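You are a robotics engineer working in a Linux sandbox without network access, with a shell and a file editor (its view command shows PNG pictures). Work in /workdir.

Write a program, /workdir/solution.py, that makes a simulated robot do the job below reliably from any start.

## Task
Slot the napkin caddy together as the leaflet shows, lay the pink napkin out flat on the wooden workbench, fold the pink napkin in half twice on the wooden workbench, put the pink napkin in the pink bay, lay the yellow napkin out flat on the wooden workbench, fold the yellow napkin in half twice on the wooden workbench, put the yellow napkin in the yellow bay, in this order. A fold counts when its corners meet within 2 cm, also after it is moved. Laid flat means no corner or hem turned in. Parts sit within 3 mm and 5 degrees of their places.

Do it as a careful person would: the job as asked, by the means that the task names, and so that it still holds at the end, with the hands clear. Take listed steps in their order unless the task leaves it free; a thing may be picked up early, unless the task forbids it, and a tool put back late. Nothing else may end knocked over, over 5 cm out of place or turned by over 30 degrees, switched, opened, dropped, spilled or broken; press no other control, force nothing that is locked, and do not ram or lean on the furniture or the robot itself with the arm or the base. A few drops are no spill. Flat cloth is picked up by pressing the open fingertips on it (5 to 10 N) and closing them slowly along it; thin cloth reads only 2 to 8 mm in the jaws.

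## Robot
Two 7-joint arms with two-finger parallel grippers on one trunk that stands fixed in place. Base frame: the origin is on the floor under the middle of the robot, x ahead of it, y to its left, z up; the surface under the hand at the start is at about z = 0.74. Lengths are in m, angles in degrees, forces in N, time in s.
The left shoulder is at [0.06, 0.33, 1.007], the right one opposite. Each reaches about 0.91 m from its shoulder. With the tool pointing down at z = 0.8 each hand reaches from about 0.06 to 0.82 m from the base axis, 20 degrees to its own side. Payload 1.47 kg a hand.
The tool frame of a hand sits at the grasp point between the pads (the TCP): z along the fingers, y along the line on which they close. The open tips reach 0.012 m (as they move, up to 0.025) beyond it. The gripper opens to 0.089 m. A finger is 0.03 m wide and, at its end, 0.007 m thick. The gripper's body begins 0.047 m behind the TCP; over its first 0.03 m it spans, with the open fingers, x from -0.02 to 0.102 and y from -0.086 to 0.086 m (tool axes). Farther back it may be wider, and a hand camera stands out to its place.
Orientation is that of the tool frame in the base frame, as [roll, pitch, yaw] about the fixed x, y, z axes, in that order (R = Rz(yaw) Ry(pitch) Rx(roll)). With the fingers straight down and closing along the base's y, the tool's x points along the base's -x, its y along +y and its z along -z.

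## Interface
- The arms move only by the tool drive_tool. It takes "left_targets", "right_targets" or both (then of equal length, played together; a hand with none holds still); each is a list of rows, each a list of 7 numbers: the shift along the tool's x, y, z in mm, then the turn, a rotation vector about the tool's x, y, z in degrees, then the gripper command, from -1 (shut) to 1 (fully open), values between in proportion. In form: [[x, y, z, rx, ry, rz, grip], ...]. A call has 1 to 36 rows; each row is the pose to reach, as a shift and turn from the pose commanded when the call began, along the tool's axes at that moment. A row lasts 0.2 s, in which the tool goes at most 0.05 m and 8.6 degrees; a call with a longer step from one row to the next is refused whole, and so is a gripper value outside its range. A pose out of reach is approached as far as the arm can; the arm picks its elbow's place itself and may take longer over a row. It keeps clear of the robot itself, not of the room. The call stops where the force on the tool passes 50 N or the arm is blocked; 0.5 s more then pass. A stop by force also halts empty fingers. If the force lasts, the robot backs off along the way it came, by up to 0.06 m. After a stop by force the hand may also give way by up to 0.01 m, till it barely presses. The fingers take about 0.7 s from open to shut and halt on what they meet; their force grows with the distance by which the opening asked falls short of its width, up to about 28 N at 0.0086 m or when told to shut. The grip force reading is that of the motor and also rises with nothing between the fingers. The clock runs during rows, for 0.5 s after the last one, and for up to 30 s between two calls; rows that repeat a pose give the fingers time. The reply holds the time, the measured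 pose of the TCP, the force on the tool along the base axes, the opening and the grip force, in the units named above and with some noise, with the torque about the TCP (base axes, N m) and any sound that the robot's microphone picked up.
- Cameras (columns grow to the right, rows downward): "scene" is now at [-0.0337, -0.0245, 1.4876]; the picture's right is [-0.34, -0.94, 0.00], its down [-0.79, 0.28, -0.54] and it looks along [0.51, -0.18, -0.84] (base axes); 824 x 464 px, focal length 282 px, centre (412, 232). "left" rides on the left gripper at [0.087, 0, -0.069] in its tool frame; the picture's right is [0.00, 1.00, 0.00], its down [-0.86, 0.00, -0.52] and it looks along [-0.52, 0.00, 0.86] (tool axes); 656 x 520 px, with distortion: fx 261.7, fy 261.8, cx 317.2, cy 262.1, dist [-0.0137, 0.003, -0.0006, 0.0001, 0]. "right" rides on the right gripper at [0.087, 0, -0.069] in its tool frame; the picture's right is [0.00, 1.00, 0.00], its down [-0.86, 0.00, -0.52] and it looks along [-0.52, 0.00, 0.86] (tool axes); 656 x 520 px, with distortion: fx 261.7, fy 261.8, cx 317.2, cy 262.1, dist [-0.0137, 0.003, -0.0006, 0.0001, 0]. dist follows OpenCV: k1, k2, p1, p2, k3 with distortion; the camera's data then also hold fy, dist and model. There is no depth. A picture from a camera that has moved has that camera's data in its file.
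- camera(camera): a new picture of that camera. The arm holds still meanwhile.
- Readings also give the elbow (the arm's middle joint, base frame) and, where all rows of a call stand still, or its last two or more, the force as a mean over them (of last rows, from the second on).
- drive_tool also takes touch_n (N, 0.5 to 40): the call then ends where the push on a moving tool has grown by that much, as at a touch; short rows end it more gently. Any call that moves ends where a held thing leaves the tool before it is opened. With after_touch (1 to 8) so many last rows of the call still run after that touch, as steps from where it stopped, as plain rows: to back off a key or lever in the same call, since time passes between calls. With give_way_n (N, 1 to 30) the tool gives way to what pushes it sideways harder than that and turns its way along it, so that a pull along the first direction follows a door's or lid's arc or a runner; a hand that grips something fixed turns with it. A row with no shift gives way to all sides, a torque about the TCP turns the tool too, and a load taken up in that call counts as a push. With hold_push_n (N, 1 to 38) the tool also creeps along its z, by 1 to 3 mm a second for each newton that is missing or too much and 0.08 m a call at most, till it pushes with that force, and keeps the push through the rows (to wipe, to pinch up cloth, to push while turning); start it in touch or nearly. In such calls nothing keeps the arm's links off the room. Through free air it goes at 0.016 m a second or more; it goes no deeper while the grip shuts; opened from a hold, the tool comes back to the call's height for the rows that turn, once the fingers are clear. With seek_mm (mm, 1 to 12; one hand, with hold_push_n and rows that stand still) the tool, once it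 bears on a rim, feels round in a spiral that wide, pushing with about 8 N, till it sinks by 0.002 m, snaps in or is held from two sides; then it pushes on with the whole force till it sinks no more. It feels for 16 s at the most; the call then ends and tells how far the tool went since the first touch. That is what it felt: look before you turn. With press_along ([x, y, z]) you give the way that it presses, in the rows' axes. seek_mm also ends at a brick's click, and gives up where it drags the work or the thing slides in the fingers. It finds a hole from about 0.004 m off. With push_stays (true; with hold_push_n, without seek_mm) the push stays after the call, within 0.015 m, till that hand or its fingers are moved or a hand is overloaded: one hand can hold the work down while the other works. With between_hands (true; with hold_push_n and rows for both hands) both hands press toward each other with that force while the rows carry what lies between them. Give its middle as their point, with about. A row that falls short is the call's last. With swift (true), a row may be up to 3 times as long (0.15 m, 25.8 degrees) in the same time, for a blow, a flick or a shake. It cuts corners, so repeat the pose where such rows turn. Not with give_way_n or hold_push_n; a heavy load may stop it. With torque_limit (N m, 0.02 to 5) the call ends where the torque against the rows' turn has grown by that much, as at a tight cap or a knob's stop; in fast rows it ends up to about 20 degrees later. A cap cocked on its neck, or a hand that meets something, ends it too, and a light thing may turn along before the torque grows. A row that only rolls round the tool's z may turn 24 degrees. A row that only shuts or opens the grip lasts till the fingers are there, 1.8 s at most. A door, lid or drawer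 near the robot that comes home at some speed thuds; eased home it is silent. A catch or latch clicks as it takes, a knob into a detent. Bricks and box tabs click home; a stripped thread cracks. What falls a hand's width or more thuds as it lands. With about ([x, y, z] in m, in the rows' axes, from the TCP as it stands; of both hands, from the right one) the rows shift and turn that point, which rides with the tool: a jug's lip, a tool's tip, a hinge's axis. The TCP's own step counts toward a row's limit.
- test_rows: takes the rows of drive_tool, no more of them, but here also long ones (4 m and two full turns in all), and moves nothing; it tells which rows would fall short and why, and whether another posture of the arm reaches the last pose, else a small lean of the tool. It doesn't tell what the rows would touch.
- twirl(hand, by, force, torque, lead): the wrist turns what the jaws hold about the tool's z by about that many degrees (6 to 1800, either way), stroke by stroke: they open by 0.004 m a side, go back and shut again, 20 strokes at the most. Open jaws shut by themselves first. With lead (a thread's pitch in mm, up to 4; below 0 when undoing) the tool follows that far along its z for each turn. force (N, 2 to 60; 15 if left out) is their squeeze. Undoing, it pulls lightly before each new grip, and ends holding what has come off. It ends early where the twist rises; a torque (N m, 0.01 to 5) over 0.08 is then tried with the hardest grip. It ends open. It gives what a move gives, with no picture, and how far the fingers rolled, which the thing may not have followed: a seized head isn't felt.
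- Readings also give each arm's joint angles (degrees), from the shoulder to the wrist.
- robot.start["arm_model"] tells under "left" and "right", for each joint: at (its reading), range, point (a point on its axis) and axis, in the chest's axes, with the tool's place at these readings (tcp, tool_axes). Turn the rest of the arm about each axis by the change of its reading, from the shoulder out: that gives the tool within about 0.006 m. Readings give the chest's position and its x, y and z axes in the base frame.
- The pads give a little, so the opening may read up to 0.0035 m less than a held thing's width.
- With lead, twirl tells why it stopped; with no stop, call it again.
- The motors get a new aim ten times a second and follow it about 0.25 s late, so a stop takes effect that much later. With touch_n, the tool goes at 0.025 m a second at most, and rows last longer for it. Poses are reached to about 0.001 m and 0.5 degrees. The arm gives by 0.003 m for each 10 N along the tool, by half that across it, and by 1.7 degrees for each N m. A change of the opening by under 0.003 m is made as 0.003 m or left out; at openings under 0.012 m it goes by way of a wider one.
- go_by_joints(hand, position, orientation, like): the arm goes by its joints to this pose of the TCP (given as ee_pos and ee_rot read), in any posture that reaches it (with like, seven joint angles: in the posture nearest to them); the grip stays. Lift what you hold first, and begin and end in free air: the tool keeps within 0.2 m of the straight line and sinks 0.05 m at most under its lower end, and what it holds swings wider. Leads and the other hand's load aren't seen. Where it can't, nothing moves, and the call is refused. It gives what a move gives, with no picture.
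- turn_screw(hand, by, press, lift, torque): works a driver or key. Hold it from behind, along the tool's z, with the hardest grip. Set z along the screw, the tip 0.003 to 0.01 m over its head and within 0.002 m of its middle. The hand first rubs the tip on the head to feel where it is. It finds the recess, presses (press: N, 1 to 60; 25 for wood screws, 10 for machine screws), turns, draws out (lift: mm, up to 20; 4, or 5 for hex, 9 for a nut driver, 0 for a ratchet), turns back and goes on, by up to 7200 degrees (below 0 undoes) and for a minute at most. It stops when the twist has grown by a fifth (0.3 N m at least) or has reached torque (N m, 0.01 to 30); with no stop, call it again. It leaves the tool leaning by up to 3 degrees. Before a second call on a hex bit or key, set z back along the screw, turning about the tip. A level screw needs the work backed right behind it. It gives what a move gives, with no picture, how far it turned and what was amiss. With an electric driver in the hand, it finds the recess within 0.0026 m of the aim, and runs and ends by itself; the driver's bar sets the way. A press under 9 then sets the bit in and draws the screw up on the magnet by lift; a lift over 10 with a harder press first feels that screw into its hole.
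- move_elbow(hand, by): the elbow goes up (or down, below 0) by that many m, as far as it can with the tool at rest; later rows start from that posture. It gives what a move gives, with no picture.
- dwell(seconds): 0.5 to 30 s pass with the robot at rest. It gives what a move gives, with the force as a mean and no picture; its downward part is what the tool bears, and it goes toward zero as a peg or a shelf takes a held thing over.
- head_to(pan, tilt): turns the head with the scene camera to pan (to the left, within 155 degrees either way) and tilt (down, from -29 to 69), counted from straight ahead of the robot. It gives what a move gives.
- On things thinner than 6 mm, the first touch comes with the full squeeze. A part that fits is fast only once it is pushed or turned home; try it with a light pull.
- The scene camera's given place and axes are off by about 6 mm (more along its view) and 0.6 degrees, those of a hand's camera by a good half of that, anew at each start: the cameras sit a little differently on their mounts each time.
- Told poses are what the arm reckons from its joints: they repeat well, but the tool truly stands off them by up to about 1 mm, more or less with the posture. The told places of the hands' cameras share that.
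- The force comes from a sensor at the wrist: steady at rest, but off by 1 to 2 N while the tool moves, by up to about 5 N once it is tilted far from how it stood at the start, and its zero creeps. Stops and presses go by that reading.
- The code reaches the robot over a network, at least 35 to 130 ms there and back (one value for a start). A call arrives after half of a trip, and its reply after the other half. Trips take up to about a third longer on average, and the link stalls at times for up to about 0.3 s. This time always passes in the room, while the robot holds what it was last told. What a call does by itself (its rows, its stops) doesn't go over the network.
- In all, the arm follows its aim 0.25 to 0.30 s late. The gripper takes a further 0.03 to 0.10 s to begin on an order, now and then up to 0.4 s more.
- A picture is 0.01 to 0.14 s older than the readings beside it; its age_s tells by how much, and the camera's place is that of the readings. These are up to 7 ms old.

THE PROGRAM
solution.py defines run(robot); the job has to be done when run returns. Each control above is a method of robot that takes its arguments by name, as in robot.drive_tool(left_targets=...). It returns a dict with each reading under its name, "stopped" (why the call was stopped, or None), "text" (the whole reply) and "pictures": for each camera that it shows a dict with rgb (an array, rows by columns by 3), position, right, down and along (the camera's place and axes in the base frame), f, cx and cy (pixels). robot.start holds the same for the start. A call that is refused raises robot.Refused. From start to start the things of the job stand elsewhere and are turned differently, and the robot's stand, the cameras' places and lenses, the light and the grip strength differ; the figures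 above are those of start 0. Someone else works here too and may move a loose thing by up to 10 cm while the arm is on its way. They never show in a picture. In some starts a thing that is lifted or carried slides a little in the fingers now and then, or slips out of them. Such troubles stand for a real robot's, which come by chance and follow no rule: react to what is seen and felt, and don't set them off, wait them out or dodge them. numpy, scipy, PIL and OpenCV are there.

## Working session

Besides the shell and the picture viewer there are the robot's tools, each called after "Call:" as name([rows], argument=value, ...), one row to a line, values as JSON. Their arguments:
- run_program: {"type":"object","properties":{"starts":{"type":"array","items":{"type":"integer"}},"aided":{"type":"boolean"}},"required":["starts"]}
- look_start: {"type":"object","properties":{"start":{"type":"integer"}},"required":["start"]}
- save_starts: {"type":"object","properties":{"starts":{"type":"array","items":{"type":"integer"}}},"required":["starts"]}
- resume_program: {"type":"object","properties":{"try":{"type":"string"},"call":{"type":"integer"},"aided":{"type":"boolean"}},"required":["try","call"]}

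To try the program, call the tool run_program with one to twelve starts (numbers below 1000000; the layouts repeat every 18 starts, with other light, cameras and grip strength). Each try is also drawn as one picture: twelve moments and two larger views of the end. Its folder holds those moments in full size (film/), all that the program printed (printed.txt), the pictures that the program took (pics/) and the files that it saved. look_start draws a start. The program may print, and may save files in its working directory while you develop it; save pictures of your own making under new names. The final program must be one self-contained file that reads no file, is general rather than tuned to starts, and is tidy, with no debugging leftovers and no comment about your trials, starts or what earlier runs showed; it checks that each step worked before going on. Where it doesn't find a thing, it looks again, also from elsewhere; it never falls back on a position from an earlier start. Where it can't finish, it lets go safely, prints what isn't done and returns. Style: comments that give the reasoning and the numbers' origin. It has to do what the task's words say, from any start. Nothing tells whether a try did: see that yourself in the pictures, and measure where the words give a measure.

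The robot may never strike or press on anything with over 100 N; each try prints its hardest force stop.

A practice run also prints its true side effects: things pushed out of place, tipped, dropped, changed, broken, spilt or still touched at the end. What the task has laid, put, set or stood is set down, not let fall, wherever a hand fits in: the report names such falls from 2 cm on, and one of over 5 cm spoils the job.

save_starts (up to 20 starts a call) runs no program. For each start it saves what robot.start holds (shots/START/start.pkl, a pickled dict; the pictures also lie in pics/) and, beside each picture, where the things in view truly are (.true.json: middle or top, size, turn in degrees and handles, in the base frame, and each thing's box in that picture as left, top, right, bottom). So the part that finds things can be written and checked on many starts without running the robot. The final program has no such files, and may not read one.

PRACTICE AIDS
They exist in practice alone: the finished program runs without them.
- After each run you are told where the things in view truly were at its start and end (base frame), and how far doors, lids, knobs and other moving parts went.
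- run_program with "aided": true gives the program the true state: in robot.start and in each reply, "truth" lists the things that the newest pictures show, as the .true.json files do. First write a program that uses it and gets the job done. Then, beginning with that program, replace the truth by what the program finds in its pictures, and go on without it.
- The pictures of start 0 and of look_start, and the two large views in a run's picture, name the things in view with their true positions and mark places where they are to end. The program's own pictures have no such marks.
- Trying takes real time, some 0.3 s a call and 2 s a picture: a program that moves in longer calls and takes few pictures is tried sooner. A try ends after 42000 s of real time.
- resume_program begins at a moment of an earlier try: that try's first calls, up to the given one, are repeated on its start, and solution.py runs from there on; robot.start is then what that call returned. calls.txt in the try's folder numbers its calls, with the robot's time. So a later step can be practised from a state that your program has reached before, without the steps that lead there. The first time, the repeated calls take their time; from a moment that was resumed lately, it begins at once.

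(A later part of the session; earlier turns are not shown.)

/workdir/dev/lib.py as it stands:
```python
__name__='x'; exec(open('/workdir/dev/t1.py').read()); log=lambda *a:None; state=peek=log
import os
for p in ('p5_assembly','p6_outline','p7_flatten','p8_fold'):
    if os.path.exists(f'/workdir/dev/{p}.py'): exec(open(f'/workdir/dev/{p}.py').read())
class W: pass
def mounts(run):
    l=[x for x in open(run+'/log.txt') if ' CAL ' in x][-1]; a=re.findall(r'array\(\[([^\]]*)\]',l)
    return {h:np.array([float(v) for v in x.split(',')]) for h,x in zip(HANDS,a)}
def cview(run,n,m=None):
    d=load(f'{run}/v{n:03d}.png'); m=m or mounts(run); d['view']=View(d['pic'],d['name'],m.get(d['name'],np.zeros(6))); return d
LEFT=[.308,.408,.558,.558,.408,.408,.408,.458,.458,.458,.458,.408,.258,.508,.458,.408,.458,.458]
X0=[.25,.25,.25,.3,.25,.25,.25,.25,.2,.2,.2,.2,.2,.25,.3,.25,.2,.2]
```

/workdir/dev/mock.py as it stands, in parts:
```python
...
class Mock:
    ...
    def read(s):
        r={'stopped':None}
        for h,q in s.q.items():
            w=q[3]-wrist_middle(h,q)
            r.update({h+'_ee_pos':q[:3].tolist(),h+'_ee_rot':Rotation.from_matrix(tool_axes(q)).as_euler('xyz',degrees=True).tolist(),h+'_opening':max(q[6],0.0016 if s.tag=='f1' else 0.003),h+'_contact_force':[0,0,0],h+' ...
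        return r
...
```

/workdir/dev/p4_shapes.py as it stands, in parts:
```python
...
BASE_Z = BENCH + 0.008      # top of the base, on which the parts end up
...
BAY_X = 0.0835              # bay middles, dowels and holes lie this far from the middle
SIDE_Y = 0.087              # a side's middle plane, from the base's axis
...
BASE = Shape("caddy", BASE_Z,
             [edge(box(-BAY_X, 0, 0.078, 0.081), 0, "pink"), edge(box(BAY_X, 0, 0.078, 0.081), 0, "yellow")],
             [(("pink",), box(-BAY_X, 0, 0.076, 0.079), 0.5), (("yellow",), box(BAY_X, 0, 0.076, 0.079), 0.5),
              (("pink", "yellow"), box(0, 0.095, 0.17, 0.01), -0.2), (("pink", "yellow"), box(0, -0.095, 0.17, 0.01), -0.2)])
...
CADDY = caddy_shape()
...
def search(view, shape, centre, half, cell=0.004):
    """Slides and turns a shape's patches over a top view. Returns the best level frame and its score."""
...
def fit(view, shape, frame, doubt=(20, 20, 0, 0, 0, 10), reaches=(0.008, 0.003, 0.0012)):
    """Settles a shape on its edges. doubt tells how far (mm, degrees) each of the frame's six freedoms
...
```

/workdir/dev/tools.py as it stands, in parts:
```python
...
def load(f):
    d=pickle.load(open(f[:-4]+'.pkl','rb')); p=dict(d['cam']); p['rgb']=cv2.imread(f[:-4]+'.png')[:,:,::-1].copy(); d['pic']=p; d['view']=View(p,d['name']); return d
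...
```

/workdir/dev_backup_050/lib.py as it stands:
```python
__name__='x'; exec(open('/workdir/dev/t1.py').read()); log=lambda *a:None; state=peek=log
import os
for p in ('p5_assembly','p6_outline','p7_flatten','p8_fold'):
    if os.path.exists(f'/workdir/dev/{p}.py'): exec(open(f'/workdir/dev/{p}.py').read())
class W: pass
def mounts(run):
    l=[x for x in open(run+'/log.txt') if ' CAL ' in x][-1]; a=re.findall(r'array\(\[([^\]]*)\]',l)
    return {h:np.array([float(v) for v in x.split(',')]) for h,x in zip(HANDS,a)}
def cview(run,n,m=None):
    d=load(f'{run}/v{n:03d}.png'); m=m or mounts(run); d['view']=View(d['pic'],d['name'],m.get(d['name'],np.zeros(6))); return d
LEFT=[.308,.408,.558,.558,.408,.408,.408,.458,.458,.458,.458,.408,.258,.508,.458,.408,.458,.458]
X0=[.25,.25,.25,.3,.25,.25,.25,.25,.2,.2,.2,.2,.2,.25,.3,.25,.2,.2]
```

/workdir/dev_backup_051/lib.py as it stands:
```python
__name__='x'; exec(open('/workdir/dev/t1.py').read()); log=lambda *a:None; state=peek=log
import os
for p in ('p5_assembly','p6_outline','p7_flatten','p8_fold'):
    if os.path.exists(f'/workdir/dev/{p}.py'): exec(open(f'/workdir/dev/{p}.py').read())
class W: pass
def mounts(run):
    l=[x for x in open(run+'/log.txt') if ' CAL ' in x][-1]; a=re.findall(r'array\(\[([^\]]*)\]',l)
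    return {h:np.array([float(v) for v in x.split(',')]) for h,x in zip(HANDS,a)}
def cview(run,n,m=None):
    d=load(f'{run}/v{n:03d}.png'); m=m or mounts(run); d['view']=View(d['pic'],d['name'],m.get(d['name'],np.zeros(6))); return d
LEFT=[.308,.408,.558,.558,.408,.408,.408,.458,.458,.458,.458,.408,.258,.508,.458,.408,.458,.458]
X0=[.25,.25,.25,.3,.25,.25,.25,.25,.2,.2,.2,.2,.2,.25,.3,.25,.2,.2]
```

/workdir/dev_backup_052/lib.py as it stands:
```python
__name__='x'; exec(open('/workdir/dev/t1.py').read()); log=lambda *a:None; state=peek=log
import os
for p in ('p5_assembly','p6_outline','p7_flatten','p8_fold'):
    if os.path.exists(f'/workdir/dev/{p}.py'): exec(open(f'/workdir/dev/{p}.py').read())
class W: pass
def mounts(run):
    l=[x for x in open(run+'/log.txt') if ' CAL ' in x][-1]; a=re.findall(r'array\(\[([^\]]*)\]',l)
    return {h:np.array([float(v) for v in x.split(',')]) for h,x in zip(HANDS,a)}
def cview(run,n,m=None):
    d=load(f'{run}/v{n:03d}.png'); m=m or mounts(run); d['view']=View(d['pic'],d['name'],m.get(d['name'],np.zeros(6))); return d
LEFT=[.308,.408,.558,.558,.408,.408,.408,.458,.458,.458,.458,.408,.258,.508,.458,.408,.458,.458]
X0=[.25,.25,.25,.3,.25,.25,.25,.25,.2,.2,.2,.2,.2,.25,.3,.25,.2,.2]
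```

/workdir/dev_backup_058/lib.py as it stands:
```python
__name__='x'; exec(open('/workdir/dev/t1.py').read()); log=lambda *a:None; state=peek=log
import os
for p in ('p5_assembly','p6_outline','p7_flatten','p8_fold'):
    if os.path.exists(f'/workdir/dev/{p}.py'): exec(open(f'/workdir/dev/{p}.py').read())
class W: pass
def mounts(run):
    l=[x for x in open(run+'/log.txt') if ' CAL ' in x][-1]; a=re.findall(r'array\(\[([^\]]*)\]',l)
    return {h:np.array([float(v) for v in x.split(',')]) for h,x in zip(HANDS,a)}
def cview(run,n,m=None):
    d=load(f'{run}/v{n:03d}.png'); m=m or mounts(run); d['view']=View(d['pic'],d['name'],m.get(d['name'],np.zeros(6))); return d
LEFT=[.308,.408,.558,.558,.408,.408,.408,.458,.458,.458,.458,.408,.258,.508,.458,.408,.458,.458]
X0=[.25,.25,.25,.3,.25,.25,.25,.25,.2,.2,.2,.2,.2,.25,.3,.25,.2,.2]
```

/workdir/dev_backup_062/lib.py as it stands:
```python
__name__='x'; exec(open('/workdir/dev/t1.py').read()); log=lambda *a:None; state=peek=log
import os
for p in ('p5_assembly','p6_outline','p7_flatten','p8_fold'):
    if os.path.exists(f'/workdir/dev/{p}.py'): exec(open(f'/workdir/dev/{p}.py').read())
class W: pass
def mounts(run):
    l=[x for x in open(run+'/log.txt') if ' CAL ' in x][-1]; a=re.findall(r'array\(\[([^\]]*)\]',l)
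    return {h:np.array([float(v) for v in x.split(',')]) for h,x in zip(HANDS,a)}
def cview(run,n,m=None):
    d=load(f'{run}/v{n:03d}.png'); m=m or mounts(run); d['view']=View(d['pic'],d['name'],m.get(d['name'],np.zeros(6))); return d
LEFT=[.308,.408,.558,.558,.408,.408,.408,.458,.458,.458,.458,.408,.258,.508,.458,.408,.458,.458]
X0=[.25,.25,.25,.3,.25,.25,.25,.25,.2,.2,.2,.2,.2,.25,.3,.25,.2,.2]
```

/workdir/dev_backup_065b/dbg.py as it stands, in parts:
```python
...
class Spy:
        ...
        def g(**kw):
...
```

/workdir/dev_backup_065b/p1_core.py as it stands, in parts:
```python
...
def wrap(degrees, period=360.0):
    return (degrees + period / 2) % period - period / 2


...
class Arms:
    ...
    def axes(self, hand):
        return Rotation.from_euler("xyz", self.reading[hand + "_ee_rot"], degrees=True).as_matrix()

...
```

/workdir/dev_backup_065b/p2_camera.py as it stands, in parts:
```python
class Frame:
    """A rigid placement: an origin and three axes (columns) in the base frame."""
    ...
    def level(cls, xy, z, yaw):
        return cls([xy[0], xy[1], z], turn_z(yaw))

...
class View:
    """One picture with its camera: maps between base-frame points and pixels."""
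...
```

```bash
cd /workdir && cat > dev/cc2.py <<'EOF'
exec(open('/workdir/dev/lib.py').read())
import sys,time
CC=pickle.load(open('/tmp/cc.pkl','rb')); CB=pickle.load(open('/tmp/cb.pkl','rb')); rng=np.random.default_rng(0)
def holes(p): return (np.hypot(np.abs(p[:,0])-BAY_X,np.abs(p[:,1])-SIDE_Y)<0.004).sum()
def stats(p):
    x,y,z=p.T; wall=z<0.033; hole=wall&(np.hypot(np.abs(x)-BAY_X,np.abs(y)-SIDE_Y)<0.004)
    return '%3d %3d h%2d d%2d'%((wall&~hole&(y>0)).sum(),(wall&~hole&(y<0)).sum(),hole.sum(),(~wall).sum())
print(len(CADDY.edges))
for s in CC[int(sys.argv[1])::2]:
    v=View(s['pic'],s['name'],s['mount']); tr=s['tr']; T=np.array(tr['centre'][:2]); g=Frame.level(T,BASE_Z,s['c']['yaw']+90)
    f,p=fit(v,CADDY,g); o='%s %3d %-6s %s %-9s'%(s['run'][5:],s['n'],s['kind'],stats(p),(1000*(f.xy-T)).round())
    w=Frame.level(T+rng.uniform(0.012,0.03)*g.axes[:2,0]*rng.choice([-1,1]),BASE_Z,f.yaw); f2,p2=fit(v,CADDY,w); o+='| wrong %s %-11s'%(stats(p2),(1000*(f2.xy-T)).round())
    q,sc=search(v,BASE,T+rng.uniform(-.07,.07,2),0.32); f3,p3=fit(v,CADDY,q); o+='| %.2f %-11s %s %s %.0f'%(sc,(1000*(q.xy-T)).round(),stats(p3),(1000*(f3.xy-T)).round(),wrap(f3.yaw-g.yaw,360))
    print(o)
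EOF
(python3 dev/cc2.py 0 > /tmp/cc0.txt &  python3 dev/cc2.py 1 > /tmp/cc1.txt; wait); cat /tmp/cc0.txt /tmp/cc1.txt | sort | cut -c1-150
```

```text
058_start156  35 survey 150 173 h60 d108 [0. 0.]  | wrong 134 166 h 0 d 0 [19. -4.]  | 0.95 [-0.  0.]   150 173 h60 d108 [0. 0.] 0
058_start156  67 inbay  136 162 h55 d108 [ 0. -0.]| wrong 127 156 h 0 d 0 [19. -4.]  | 0.84 [-0.  0.]   135 160 h55 d108 [ 0. -0.] 0
058_start156  68 survey 144 173 h59 d108 [0. 0.]  | wrong 119 158 h 0 d 6 [-28.   6.]| 0.95 [-2. -1.]   144 173 h60 d108 [0. 0.] 0
058_start156 127 inbay  158 161 h60 d107 [ 1. -0.]| wrong 148 149 h 0 d 8 [-25.   5.]| 0.83 [-2. -1.]   158 161 h60 d107 [ 1. -0.] 0
058_start157  34 survey 175 173 h64 d108 [-0. -0.]| wrong 155 158 h 0 d 0 [30. -0.]  | 0.95 [-3.  0.]   175 173 h64 d108 [-0. -0.] 0
058_start157  69 inbay  161 162 h64 d108 [-0. -0.]| wrong 153 156 h 0 d 0 [18. -0.]  | 0.83 [-3.  0.]   161 162 h64 d108 [-0. -0.] 0
058_start157  70 survey 174 174 h64 d108 [-0. -0.]| wrong 163 164 h 0 d 0 [18. -0.]  | 0.94 [-2. -1.]   174 174 h64 d108 [-0. -0.] 0
058_start157 102 inbay  162 162 h64 d105 [ 0. -0.]| wrong 155 154 h 0 d18 [12. -0.]  | 0.84 [-6. -1.]   162 162 h64 d108 [ 0. -0.] 0
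058_start158  34 survey 174 172 h56 d107 [-0.  1.]| wrong 165 164 h 0 d 0 [18.  1.]  | 0.95 [-1.  2.]   174 172 h58 d106 [-0.  1.] 0
058_start158  78 inbay  163 162 h47 d107 [-1.  1.]| wrong 155 154 h 0 d 0 [18.  1.]  | 0.82 [-1.  2.]   163 162 h47 d107 [-1.  1.] 0
058_start158  79 survey 175 173 h59 d107 [-0.  1.]| wrong 168 167 h 0 d 8 [-16.   1.]| 0.95 [-3.  2.]   175 173 h58 d107 [-0.  1.] 0
058_start158 105 inbay  163 160 h59 d108 [-0.  1.]| wrong 155 152 h 0 d 9 [-19.   1.]| 0.82 [-7.  2.]   163 161 h59 d106 [-0.  1.] 0
058_start159  34 survey 174 174 h63 d103 [-0. -1.]| wrong 168 170 h 0 d 0 [-14.  -1.]| 0.95 [-3.  0.]   174 174 h63 d99 [-0. -1.] 0
058_start159  63 inbay  162 164 h55 d102 [-0. -1.]| wrong 156 159 h 0 d18 [-13.  -1.]| 0.82 [-3.  0.]   161 164 h56 d100 [-0. -1.] 0
058_start159  64 survey 174 174 h62 d105 [-0. -1.]| wrong 165 164 h 0 d 0 [19. -1.]  | 0.95 [-2. -1.]   174 174 h62 d105 [-0. -1.] 0
058_start159 103 inbay  161 160 h60 d98 [-0. -1.]| wrong 156 155 h 0 d18 [15. -1.]  | 0.81 [-6. -1.]   161 159 h58 d94 [-0. -1.] 0
058_start160  34 survey 173 151 h53 d104 [-0.  2.]| wrong 166 156 h 0 d 0 [18.  2.]  | 0.94 [-2.  4.]   173 151 h54 d104 [-0.  2.] 0
058_start160  89 inbay  160 162 h44 d102 [-0.  2.]| wrong 156 155 h 0 d 0 [18.  2.]  | 0.82 [-2.  0.]   161 162 h43 d102 [-0.  2.] 0
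058_start160  90 survey 172 173 h49 d98 [-0.  2.]| wrong 166 165 h 0 d 0 [18.  2.]  | 0.94 [-1.  4.]   172 173 h51 d100 [-0.  2.] 0
058_start160 125 inbay  159 156 h49 d100 [-0.  2.]| wrong 155 155 h 0 d20 [15.  2.]  | 0.81 [-5. -0.]   159 156 h47 d101 [-0.  2.] 0
058_start162  34 survey 173 173 h48 d108 [-0.  1.]| wrong 167 166 h 0 d 0 [-18.   1.]| 0.95 [-1.  1.]   173 173 h47 d108 [-0.  1.] -0
058_start162  71 inbay  146 158 h39 d100 [-0.  1.]| wrong 136 157 h 0 d16 [-15.   1.]| 0.82 [-1.  1.]   148 159 h38 d101 [-0.  1.] -0
058_start162  72 survey 150 171 h46 d107 [-0.  0.]| wrong 149 163 h 0 d 8 [-19.   0.]| 0.96 [-2. -1.]   150 171 h45 d107 [-0.  0.] -0
058_start162 155 inbay  159 161 h54 d105 [0. 0.]  | wrong 157 154 h 0 d 5 [-18.   0.]| 0.82 [-2. -1.]   159 161 h52 d105 [0. 0.] -0
058_start165  34 survey 172 173 h62 d108 [1. 0.]  | wrong 165 166 h 0 d 0 [20.  1.]  | 0.93 [-3.  3.]   172 173 h63 d108 [1. 0.] 0
058_start165  96 inbay  160 162 h55 d106 [1. 0.]  | wrong 156 153 h 0 d 0 [20.  0.]  | 0.82 [ 1. -1.]   160 161 h54 d104 [1. 0.] 0
058_start165  97 survey 171 172 h58 d108 [1. 0.]  | wrong 165 165 h 0 d 5 [-17.   0.]| 0.93 [-3.  2.]   171 172 h59 d108 [1. 0.] 0
058_start165 123 inbay  158 162 h64 d107 [1. 0.]  | wrong 151 153 h 0 d10 [-17.   0.]| 0.81 [-3.  2.]   158 162 h60 d107 [1. 0.] 0
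058_start167  34 survey 175 174 h61 d102 [-2. -2.]| wrong 166 165 h 0 d 0 [-20.  -2.]| 0.95 [-4. -3.]   175 174 h60 d102 [-2. -2.] 0
058_start167 101 inbay  161 163 h58 d102 [-2. -3.]| wrong 149 151 h 0 d31 [-30.  -3.]| 0.83 [-4. -3.]   160 163 h58 d102 [-2. -3.] 0
058_start167 102 survey 175 173 h61 d99 [-2. -2.]| wrong 164 165 h 0 d 0 [17. -2.]  | 0.94 [-3. -1.]   175 173 h63 d99 [-2. -2.] 0
058_start167 140 inbay  162 160 h55 d104 [-1. -2.]| wrong 157 158 h 0 d17 [11. -2.]  | 0.83 [-7. -1.]   162 163 h59 d103 [-1. -2.] 0
065_start192  34 survey 170 174 h44 d103 [-0. -1.]| wrong 166 166 h 0 d 0 [19. -5.]  | 0.95 [-2. -3.]   171 175 h43 d104 [-0. -1.] 0
065_start192  67 inbay  158 162 h38 d102 [-0. -1.]| wrong 154 156 h 0 d 0 [18. -5.]  | 0.82 [-2.  1.]   159 162 h41 d104 [-0. -1.] 0
065_start192  72 survey 169 168 h58 d108 [ 0. -0.]| wrong 162 162 h 0 d27 [12. -2.]  | 0.90 [-2. -1.]   169 168 h58 d108 [ 0. -0.] 0
065_start192 101 inbay  161 162 h52 d107 [ 0. -0.]| wrong 157 156 h 0 d19 [14. -3.]  | 0.83 [-2. -1.]   162 162 h51 d107 [ 0. -0.] 0
065_start192 106 inbay  153 132 h53 d98 [ 0. -0.]| wrong 148 131 h 0 d17 [18. -4.]  | 0.76 [0. 2.]     153 132 h55 d100 [ 0. -0.] 0
065_start192 140 inbay  162 162 h59 d105 [ 0. -0.]| wrong 149 150 h 0 d28 [27. -5.]  | 0.83 [0. 2.]     162 162 h58 d106 [ 0. -0.] 0
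065_start192 145 inbay  152 132 h53 d95 [ 1. -0.]| wrong 141 119 h 0 d 6 [-26.   5.]| 0.76 [-3.  1.]   151 132 h53 d95 [ 1. -0.] 0
065_start192 173 inbay  146 162 h53 d105 [ 1. -1.]| wrong 147 147 h 0 d11 [-29.   4.]| 0.83 [-3.  1.]   147 162 h54 d103 [ 1. -1.] 0
065_start192 178 inbay  101 132 h51 d102 [ 1. -1.]| wrong 101 131 h 0 d16 [17. -4.]  | 0.76 [-0. -0.]   100 133 h51 d101 [ 1. -1.] 0
065_start193  34 survey 174 172 h64 d108 [-1. -0.]| wrong 165 165 h 0 d 0 [18. -1.]  | 0.94 [-4. -0.]   174 172 h64 d108 [-1. -0.] -0
065_start193  85 inbay  162 163 h64 d108 [-1. -1.]| wrong 154 155 h 1 d 0 [18. -1.]  | 0.82 [-2.  1.]   162 163 h64 d108 [-1. -1.] -0
065_start193  90 survey 170 169 h61 d101 [-1. -0.]| wrong 162 161 h 0 d 0 [17. -2.]  | 0.93 [-2.  1.]   170 169 h58 d101 [-1. -0.] -0
065_start193 132 inbay  156 157 h46 d103 [-0. -0.]| wrong 147 149 h 0 d28 [28. -3.]  | 0.83 [-6.  0.]   157 157 h51 d102 [-0. -0.] -0
065_start193 137 inbay  147 150 h64 d100 [-1. -1.]| wrong 146 141 h 0 d 8 [29. -4.]  | 0.83 [-6.  0.]   147 150 h64 d96 [-1. -1.] -0
065_start193 166 inbay  165 165 h64 d108 [ 0. -1.]| wrong 159 159 h 0 d 6 [16. -2.]  | 0.90 [-4.  0.]   165 165 h64 d108 [ 0. -1.] -0
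065_start193 167 inbay  148 160 h64 d102 [-0. -1.]| wrong 146 155 h 0 d13 [17. -2.]  | 0.85 [-8.  0.]   148 160 h64 d105 [-0. -1.] -0
065_start194  39 survey 174 167 h53 d108 [-1.  1.]| wrong 166 163 h 0 d 0 [-15.   1.]| 0.96 [-2.  0.]   174 167 h55 d108 [-1.  1.] 0
065_start194  90 inbay  162 149 h43 d107 [-1.  2.]| wrong 156 151 h 0 d18 [-15.   2.]| 0.82 [-2.  0.]   162 151 h44 d106 [-1.  2.] 0
065_start194  95 survey 168 161 h47 d104 [-0.  1.]| wrong 164 163 h 0 d26 [ 9. -0.]  | 0.91 [-4. -0.]   168 164 h48 d104 [-0.  1.] -0
065_start194 143 inbay  160 155 h40 d102 [-0.  1.]| wrong 156 151 h 0 d19 [15. -0.]  | 0.82 [-4.  4.]   160 155 h38 d102 [-0.  1.] -0
065_start194 148 inbay  151 159 h61 d96 [-1.  0.]| wrong 148 147 h 0 d 0 [28. -2.]  | 0.83 [-5. -1.]   151 159 h63 d100 [-0.  0.] -0
065_start195  34 survey 170 173 h56 d102 [ 1. -0.]| wrong 159 159 h 0 d 0 [32.  0.]  | 0.95 [-1. -1.]   170 173 h57 d102 [ 1. -0.] 1
065_start195  93 inbay  157 161 h51 d98 [1. 0.]  | wrong 149 150 h 0 d30 [-27.  -0.]| 0.82 [-1.  2.]   157 161 h49 d97 [1. 0.] 1
065_start195  98 survey 171 171 h64 d108 [2. 0.]  | wrong 155 156 h 0 d 6 [-29.   2.]| 0.92 [-1. -2.]   171 171 h61 d108 [2. 0.] -0
065_start195 141 inbay  162 162 h62 d107 [1. 0.]  | wrong 145 147 h 0 d 6 [-30.   2.]| 0.83 [-3.  3.]   162 162 h62 d103 [1. 0.] -0
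065_start195 146 inbay  149 159 h64 d102 [1. 0.]  | wrong 138 146 h 0 d 5 [-26.   2.]| 0.84 [-3. -1.]   151 158 h64 d102 [1. 0.] -0
065_start196  34 survey 173 173 h62 d108 [ 1. -1.]| wrong 158 159 h 0 d 0 [30. -1.]  | 0.94 [-1. -1.]   172 173 h64 d108 [ 1. -1.] -0
065_start196  68 inbay  162 163 h64 d108 [ 0. -2.]| wrong 127 129 h 1 d 0 [71. -2.]  | 0.83 [-1. -1.]   162 163 h64 d108 [ 0. -2.] -0
065_start196  73 survey 171 169 h57 d106 [ 1. -0.]| wrong 163 163 h 0 d 0 [19. -2.]  | 0.93 [ 0. -0.]   171 170 h57 d104 [ 1. -0.] -0
065_start196 102 inbay  159 156 h54 d100 [ 1. -0.]| wrong 155 156 h 0 d19 [16. -2.]  | 0.82 [-4. -0.]   159 156 h52 d103 [ 1. -0.] -0
065_start196 107 inbay  148  39 h54 d104 [ 1. -1.]| wrong 135  25 h 0 d 8 [-25.   1.]| 0.83 [0. 2.]     148  39 h54 d104 [ 1. -1.] -1
065_start196 136 inbay  158 142 h58 d106 [ 1. -1.]| wrong 144 127 h 0 d13 [-25.   1.]| 0.82 [0. 2.]     158 140 h57 d106 [ 1. -1.] -1
065_start196 141 inbay  147  66 h56 d105 [ 1. -1.]| wrong 136  58 h 0 d 6 [-23.   1.]| 0.83 [0. 2.]     147  68 h57 d102 [ 1. -1.] -1
065_start196 173 inbay  164 137 h47 d107 [ 0. -2.]| wrong 154 127 h 0 d13 [-24.   0.]| 0.89 [-4.  2.]   163 138 h48 d107 [ 0. -2.] 0
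065_start196 174 inbay  146 107 h41 d105 [ 0. -2.]| wrong 135 105 h 0 d 3 [-27.   0.]| 0.85 [-5. -0.]   146 107 h42 d106 [ 0. -2.] 0
065_start197  34 survey 172 172 h60 d103 [-0.  2.]| wrong 160 161 h 0 d 0 [-27.   2.]| 0.94 [-1.  4.]   172 172 h62 d103 [-0.  2.] 0
065_start197  67 inbay  160 161 h58 d107 [0. 2.]  | wrong 155 154 h 0 d 0 [19.  2.]  | 0.82 [-2.  1.]   161 161 h56 d104 [-0.  2.] 0
065_start197  72 survey 171 162 h51 d100 [0. 1.]  | wrong 166 156 h 0 d31 [7. 1.]    | 0.93 [-2.  1.]   172 162 h52 d101 [0. 1.] 0
065_start197 107 inbay  161 158 h46 d98 [0. 2.]  | wrong 150 148 h 0 d 8 [-23.   3.]| 0.83 [-2.  4.]   161 159 h45 d100 [0. 2.] 0
065_start197 112 inbay  155 114 h51 d83 [1. 2.]  | wrong 147 108 h 0 d 4 [-21.   4.]| 0.88 [-2.  4.]   155 117 h52 d85 [1. 2.] 0
065_start197 141 inbay  167 162 h55 d108 [0. 0.]  | wrong 157 149 h 0 d 6 [-27.   1.]| 0.92 [-5.  2.]   165 163 h53 d107 [0. 0.] 0
065_start197 142 inbay  156 132 h56 d102 [0. 0.]  | wrong 145 125 h 0 d 6 [-28.   1.]| 0.88 [-5.  2.]   156 138 h56 d100 [0. 0.] 0
065_start197 181 inbay   12  12 h14 d92 [-3.  0.]| wrong  12  15 h 9 d 9 [-24.   2.]| 0.86 [-4. 15.]   168 118 h45 d17 [-0. 12.] 0
065_start197 182 inbay    0  15 h 0 d40 [-3.  5.]| wrong   0  26 h 2 d 4 [-22.   6.]| 0.81 [-4. 15.]     0 119 h 2 d 9 [-3. 11.] 0
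065_start198  34 survey 174 173 h63 d108 [-1. -0.]| wrong 166 165 h 0 d 0 [-20.  -0.]| 0.94 [-4.  1.]   174 173 h64 d108 [-1. -0.] -0
065_start198  96 inbay  162 160 h57 d107 [-2.  1.]| wrong 153 150 h 0 d31 [-28.   1.]| 0.83 [-4.  1.]   162 160 h59 d107 [-2.  1.] -0
065_start198 101 survey 167 165 h64 d106 [-1.  1.]| wrong 160 156 h 0 d13 [-23.   1.]| 0.89 [-4.  2.]   167 165 h64 d106 [-1.  1.] -0
065_start199  34 survey 174 174 h61 d103 [ 0. -1.]| wrong 165 164 h 0 d 0 [-18.  -1.]| 0.93 [-4.  2.]   174 174 h61 d103 [ 0. -1.] 0
065_start199 105 inbay  159 157 h60 d100 [-0. -1.]| wrong 149 150 h 0 d29 [-28.  -1.]| 0.82 [-3. -2.]   160 162 h60 d101 [-0. -1.] 0
065_start199 112 survey 170 166 h49 d103 [-0.  0.]| wrong 159 160 h 0 d 9 [-24.   2.]| 0.94 [-3.  2.]   170 167 h49 d103 [-0.  0.] -0
065_start199 142 inbay  161 159 h48 d103 [0. 0.]  | wrong 157 160 h 0 d14 [15. -1.]  | 0.82 [-3.  0.]   161 159 h50 d102 [0. 0.] -0
065_start199 147 inbay  154 128 h64 d106 [ 1. -1.]| wrong 152 122 h 0 d28 [21. -2.]  | 0.84 [-3.  0.]   154 129 h64 d105 [ 1. -1.] 0
065_start199 178 inbay  167 151 h60 d108 [ 1. -1.]| wrong 161 144 h 0 d 5 [19. -2.]  | 0.90 [-2. -1.]   167 151 h61 d108 [ 1. -1.] -0
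065_start199 179 inbay  156 133 h59 d104 [ 1. -1.]| wrong 151 122 h 0 d 6 [22. -3.]  | 0.86 [-6. -1.]   156 134 h57 d106 [ 1. -1.] -0
065_start200  34 survey 175 172 h62 d102 [-1. -0.]| wrong 169 170 h 0 d 0 [-15.  -0.]| 0.95 [-3.  1.]   175 172 h61 d102 [-1. -0.] 0
065_start200  79 inbay  161 162 h62 d101 [-1.  1.]| wrong 156 157 h 0 d21 [-16.   1.]| 0.82 [-3.  1.]   161 162 h63 d102 [-1.  1.] 0
065_start200  86 survey 173 174 h55 d99 [-1.  2.]| wrong 166 165 h 0 d 0 [18.  0.]  | 0.96 [-2.  4.]   174 174 h55 d103 [-1.  2.] -0
065_start200 115 inbay  161 157 h53 d101 [-0.  1.]| wrong 156 155 h 0 d17 [14. -0.]  | 0.83 [-2.  4.]   161 157 h53 d98 [0. 1.] 0
065_start200 120 inbay  152 102 h57 d102 [0. 0.]  | wrong 150  97 h 0 d12 [27. -2.]  | 0.86 [-2.  3.]   152 105 h57 d103 [0. 0.] 0
065_start200 150 inbay  168 162 h59 d107 [-0.  1.]| wrong 156 155 h 0 d 0 [23. -0.]  | 0.91 [-6.  3.]   168 162 h60 d107 [-0.  1.] 0
065_start200 151 inbay  151 140 h58 d99 [0. 0.]  | wrong 141 136 h 0 d 5 [-21.   1.]| 0.86 [-5.  3.]   151 141 h58 d102 [0. 0.] 0
065_start201  34 survey 174 161 h47 d98 [0. 1.]  | wrong 165 153 h 0 d 0 [-18.   1.]| 0.95 [-1.  3.]   174 161 h49 d98 [0. 1.] -0
065_start201  91 inbay  162 156 h40 d106 [0. 1.]  | wrong 157 153 h 0 d17 [-14.   1.]| 0.82 [-0.  3.]   162 156 h40 d105 [0. 1.] 0
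065_start201  96 survey 169 122 h43 d102 [1. 1.]  | wrong 161 125 h 0 d10 [-19.   2.]| 0.93 [-0. -1.]   170 123 h43 d101 [1. 1.] 0
065_start201 126 inbay  161  99 h34 d96 [2. 1.]  | wrong 148  89 h 0 d 6 [-28.   3.]| 0.83 [-2.  1.]   161 100 h34 d92 [2. 1.] 0
065_start201 131 inbay  158 132 h52 d91 [1. 1.]  | wrong 145 122 h 0 d 6 [-27.   3.]| 0.85 [-2.  1.]   158 132 h51 d90 [1. 1.] -0
065_start201 160 inbay  167 102 h40 d106 [ 1. -1.]| wrong 161  95 h 0 d29 [12. -2.]  | 0.91 [-4.  1.]   167  99 h41 d106 [ 1. -1.] -0
065_start201 161 inbay  157 101 h38 d104 [ 1. -1.]| wrong 154  96 h 0 d20 [13. -2.]  | 0.87 [-4.  1.]   157  99 h36 d104 [ 1. -1.] -0
065_start202  34 survey 174 173 h64 d108 [-0.  2.]| wrong 161 161 h 0 d 0 [-25.   2.]| 0.95 [0. 4.]     174 173 h64 d108 [-0.  2.] 0
065_start202  67 inbay  161 162 h63 d108 [-0.  1.]| wrong 150 151 h 0 d27 [-28.   2.]| 0.84 [0. 4.]     161 162 h63 d108 [-0.  1.] 0
065_start202  72 survey 171 166 h56 d104 [-0.  2.]| wrong 155 156 h 0 d 0 [29. -2.]  | 0.93 [-2.  1.]   171 166 h56 d104 [-0.  2.] 0
065_start202 121 inbay  162 157 h49 d92 [0. 2.]  | wrong 149 148 h 0 d22 [27. -1.]  | 0.84 [-2.  5.]   162 157 h47 d94 [0. 2.] 0
065_start202 126 inbay  144 145 h63 d107 [1. 1.]  | wrong 152 132 h 0 d11 [-13.   3.]| 0.86 [-2.  1.]   143 145 h63 d107 [1. 1.] 0
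065_start203  34 survey 174 175 h64 d106 [ 0. -1.]| wrong 168 169 h 0 d 0 [-13.  -1.]| 0.94 [-2. -3.]   174 174 h64 d106 [ 0. -1.] 0
065_start203  72 inbay  160 163 h61 d101 [ 0. -1.]| wrong 154 155 h 0 d 0 [19. -1.]  | 0.81 [-3.  1.]   159 163 h60 d98 [ 0. -1.] 0
065_start203  77 survey 171 167 h59 d105 [ 1. -1.]| wrong 164 162 h 1 d 0 [19. -2.]  | 0.92 [-3.  1.]   171 167 h57 d104 [ 1. -1.] 0
065_start203 107 inbay  160 146 h52 d102 [ 0. -1.]| wrong 147 141 h 0 d30 [29. -3.]  | 0.82 [-4. -1.]   159 146 h49 d103 [ 0. -1.] 1
065_start203 112 inbay  150 159 h64 d104 [ 0. -1.]| wrong 147 149 h 0 d24 [22. -3.]  | 0.83 [-4. -5.]   150 160 h64 d104 [ 0. -1.] 0
065_start203 141 inbay  159 163 h64 d103 [ 0. -1.]| wrong 153 156 h 1 d 8 [-16.  -0.]| 0.82 [-5. -2.]   159 163 h64 d103 [ 0. -1.] 0
065_start203 146 inbay  153 102 h58 d103 [ 1. -1.]| wrong 145 104 h 0 d 4 [-15.   0.]| 0.84 [-5. -2.]   153 101 h58 d106 [ 1. -1.] 0
544
544
```

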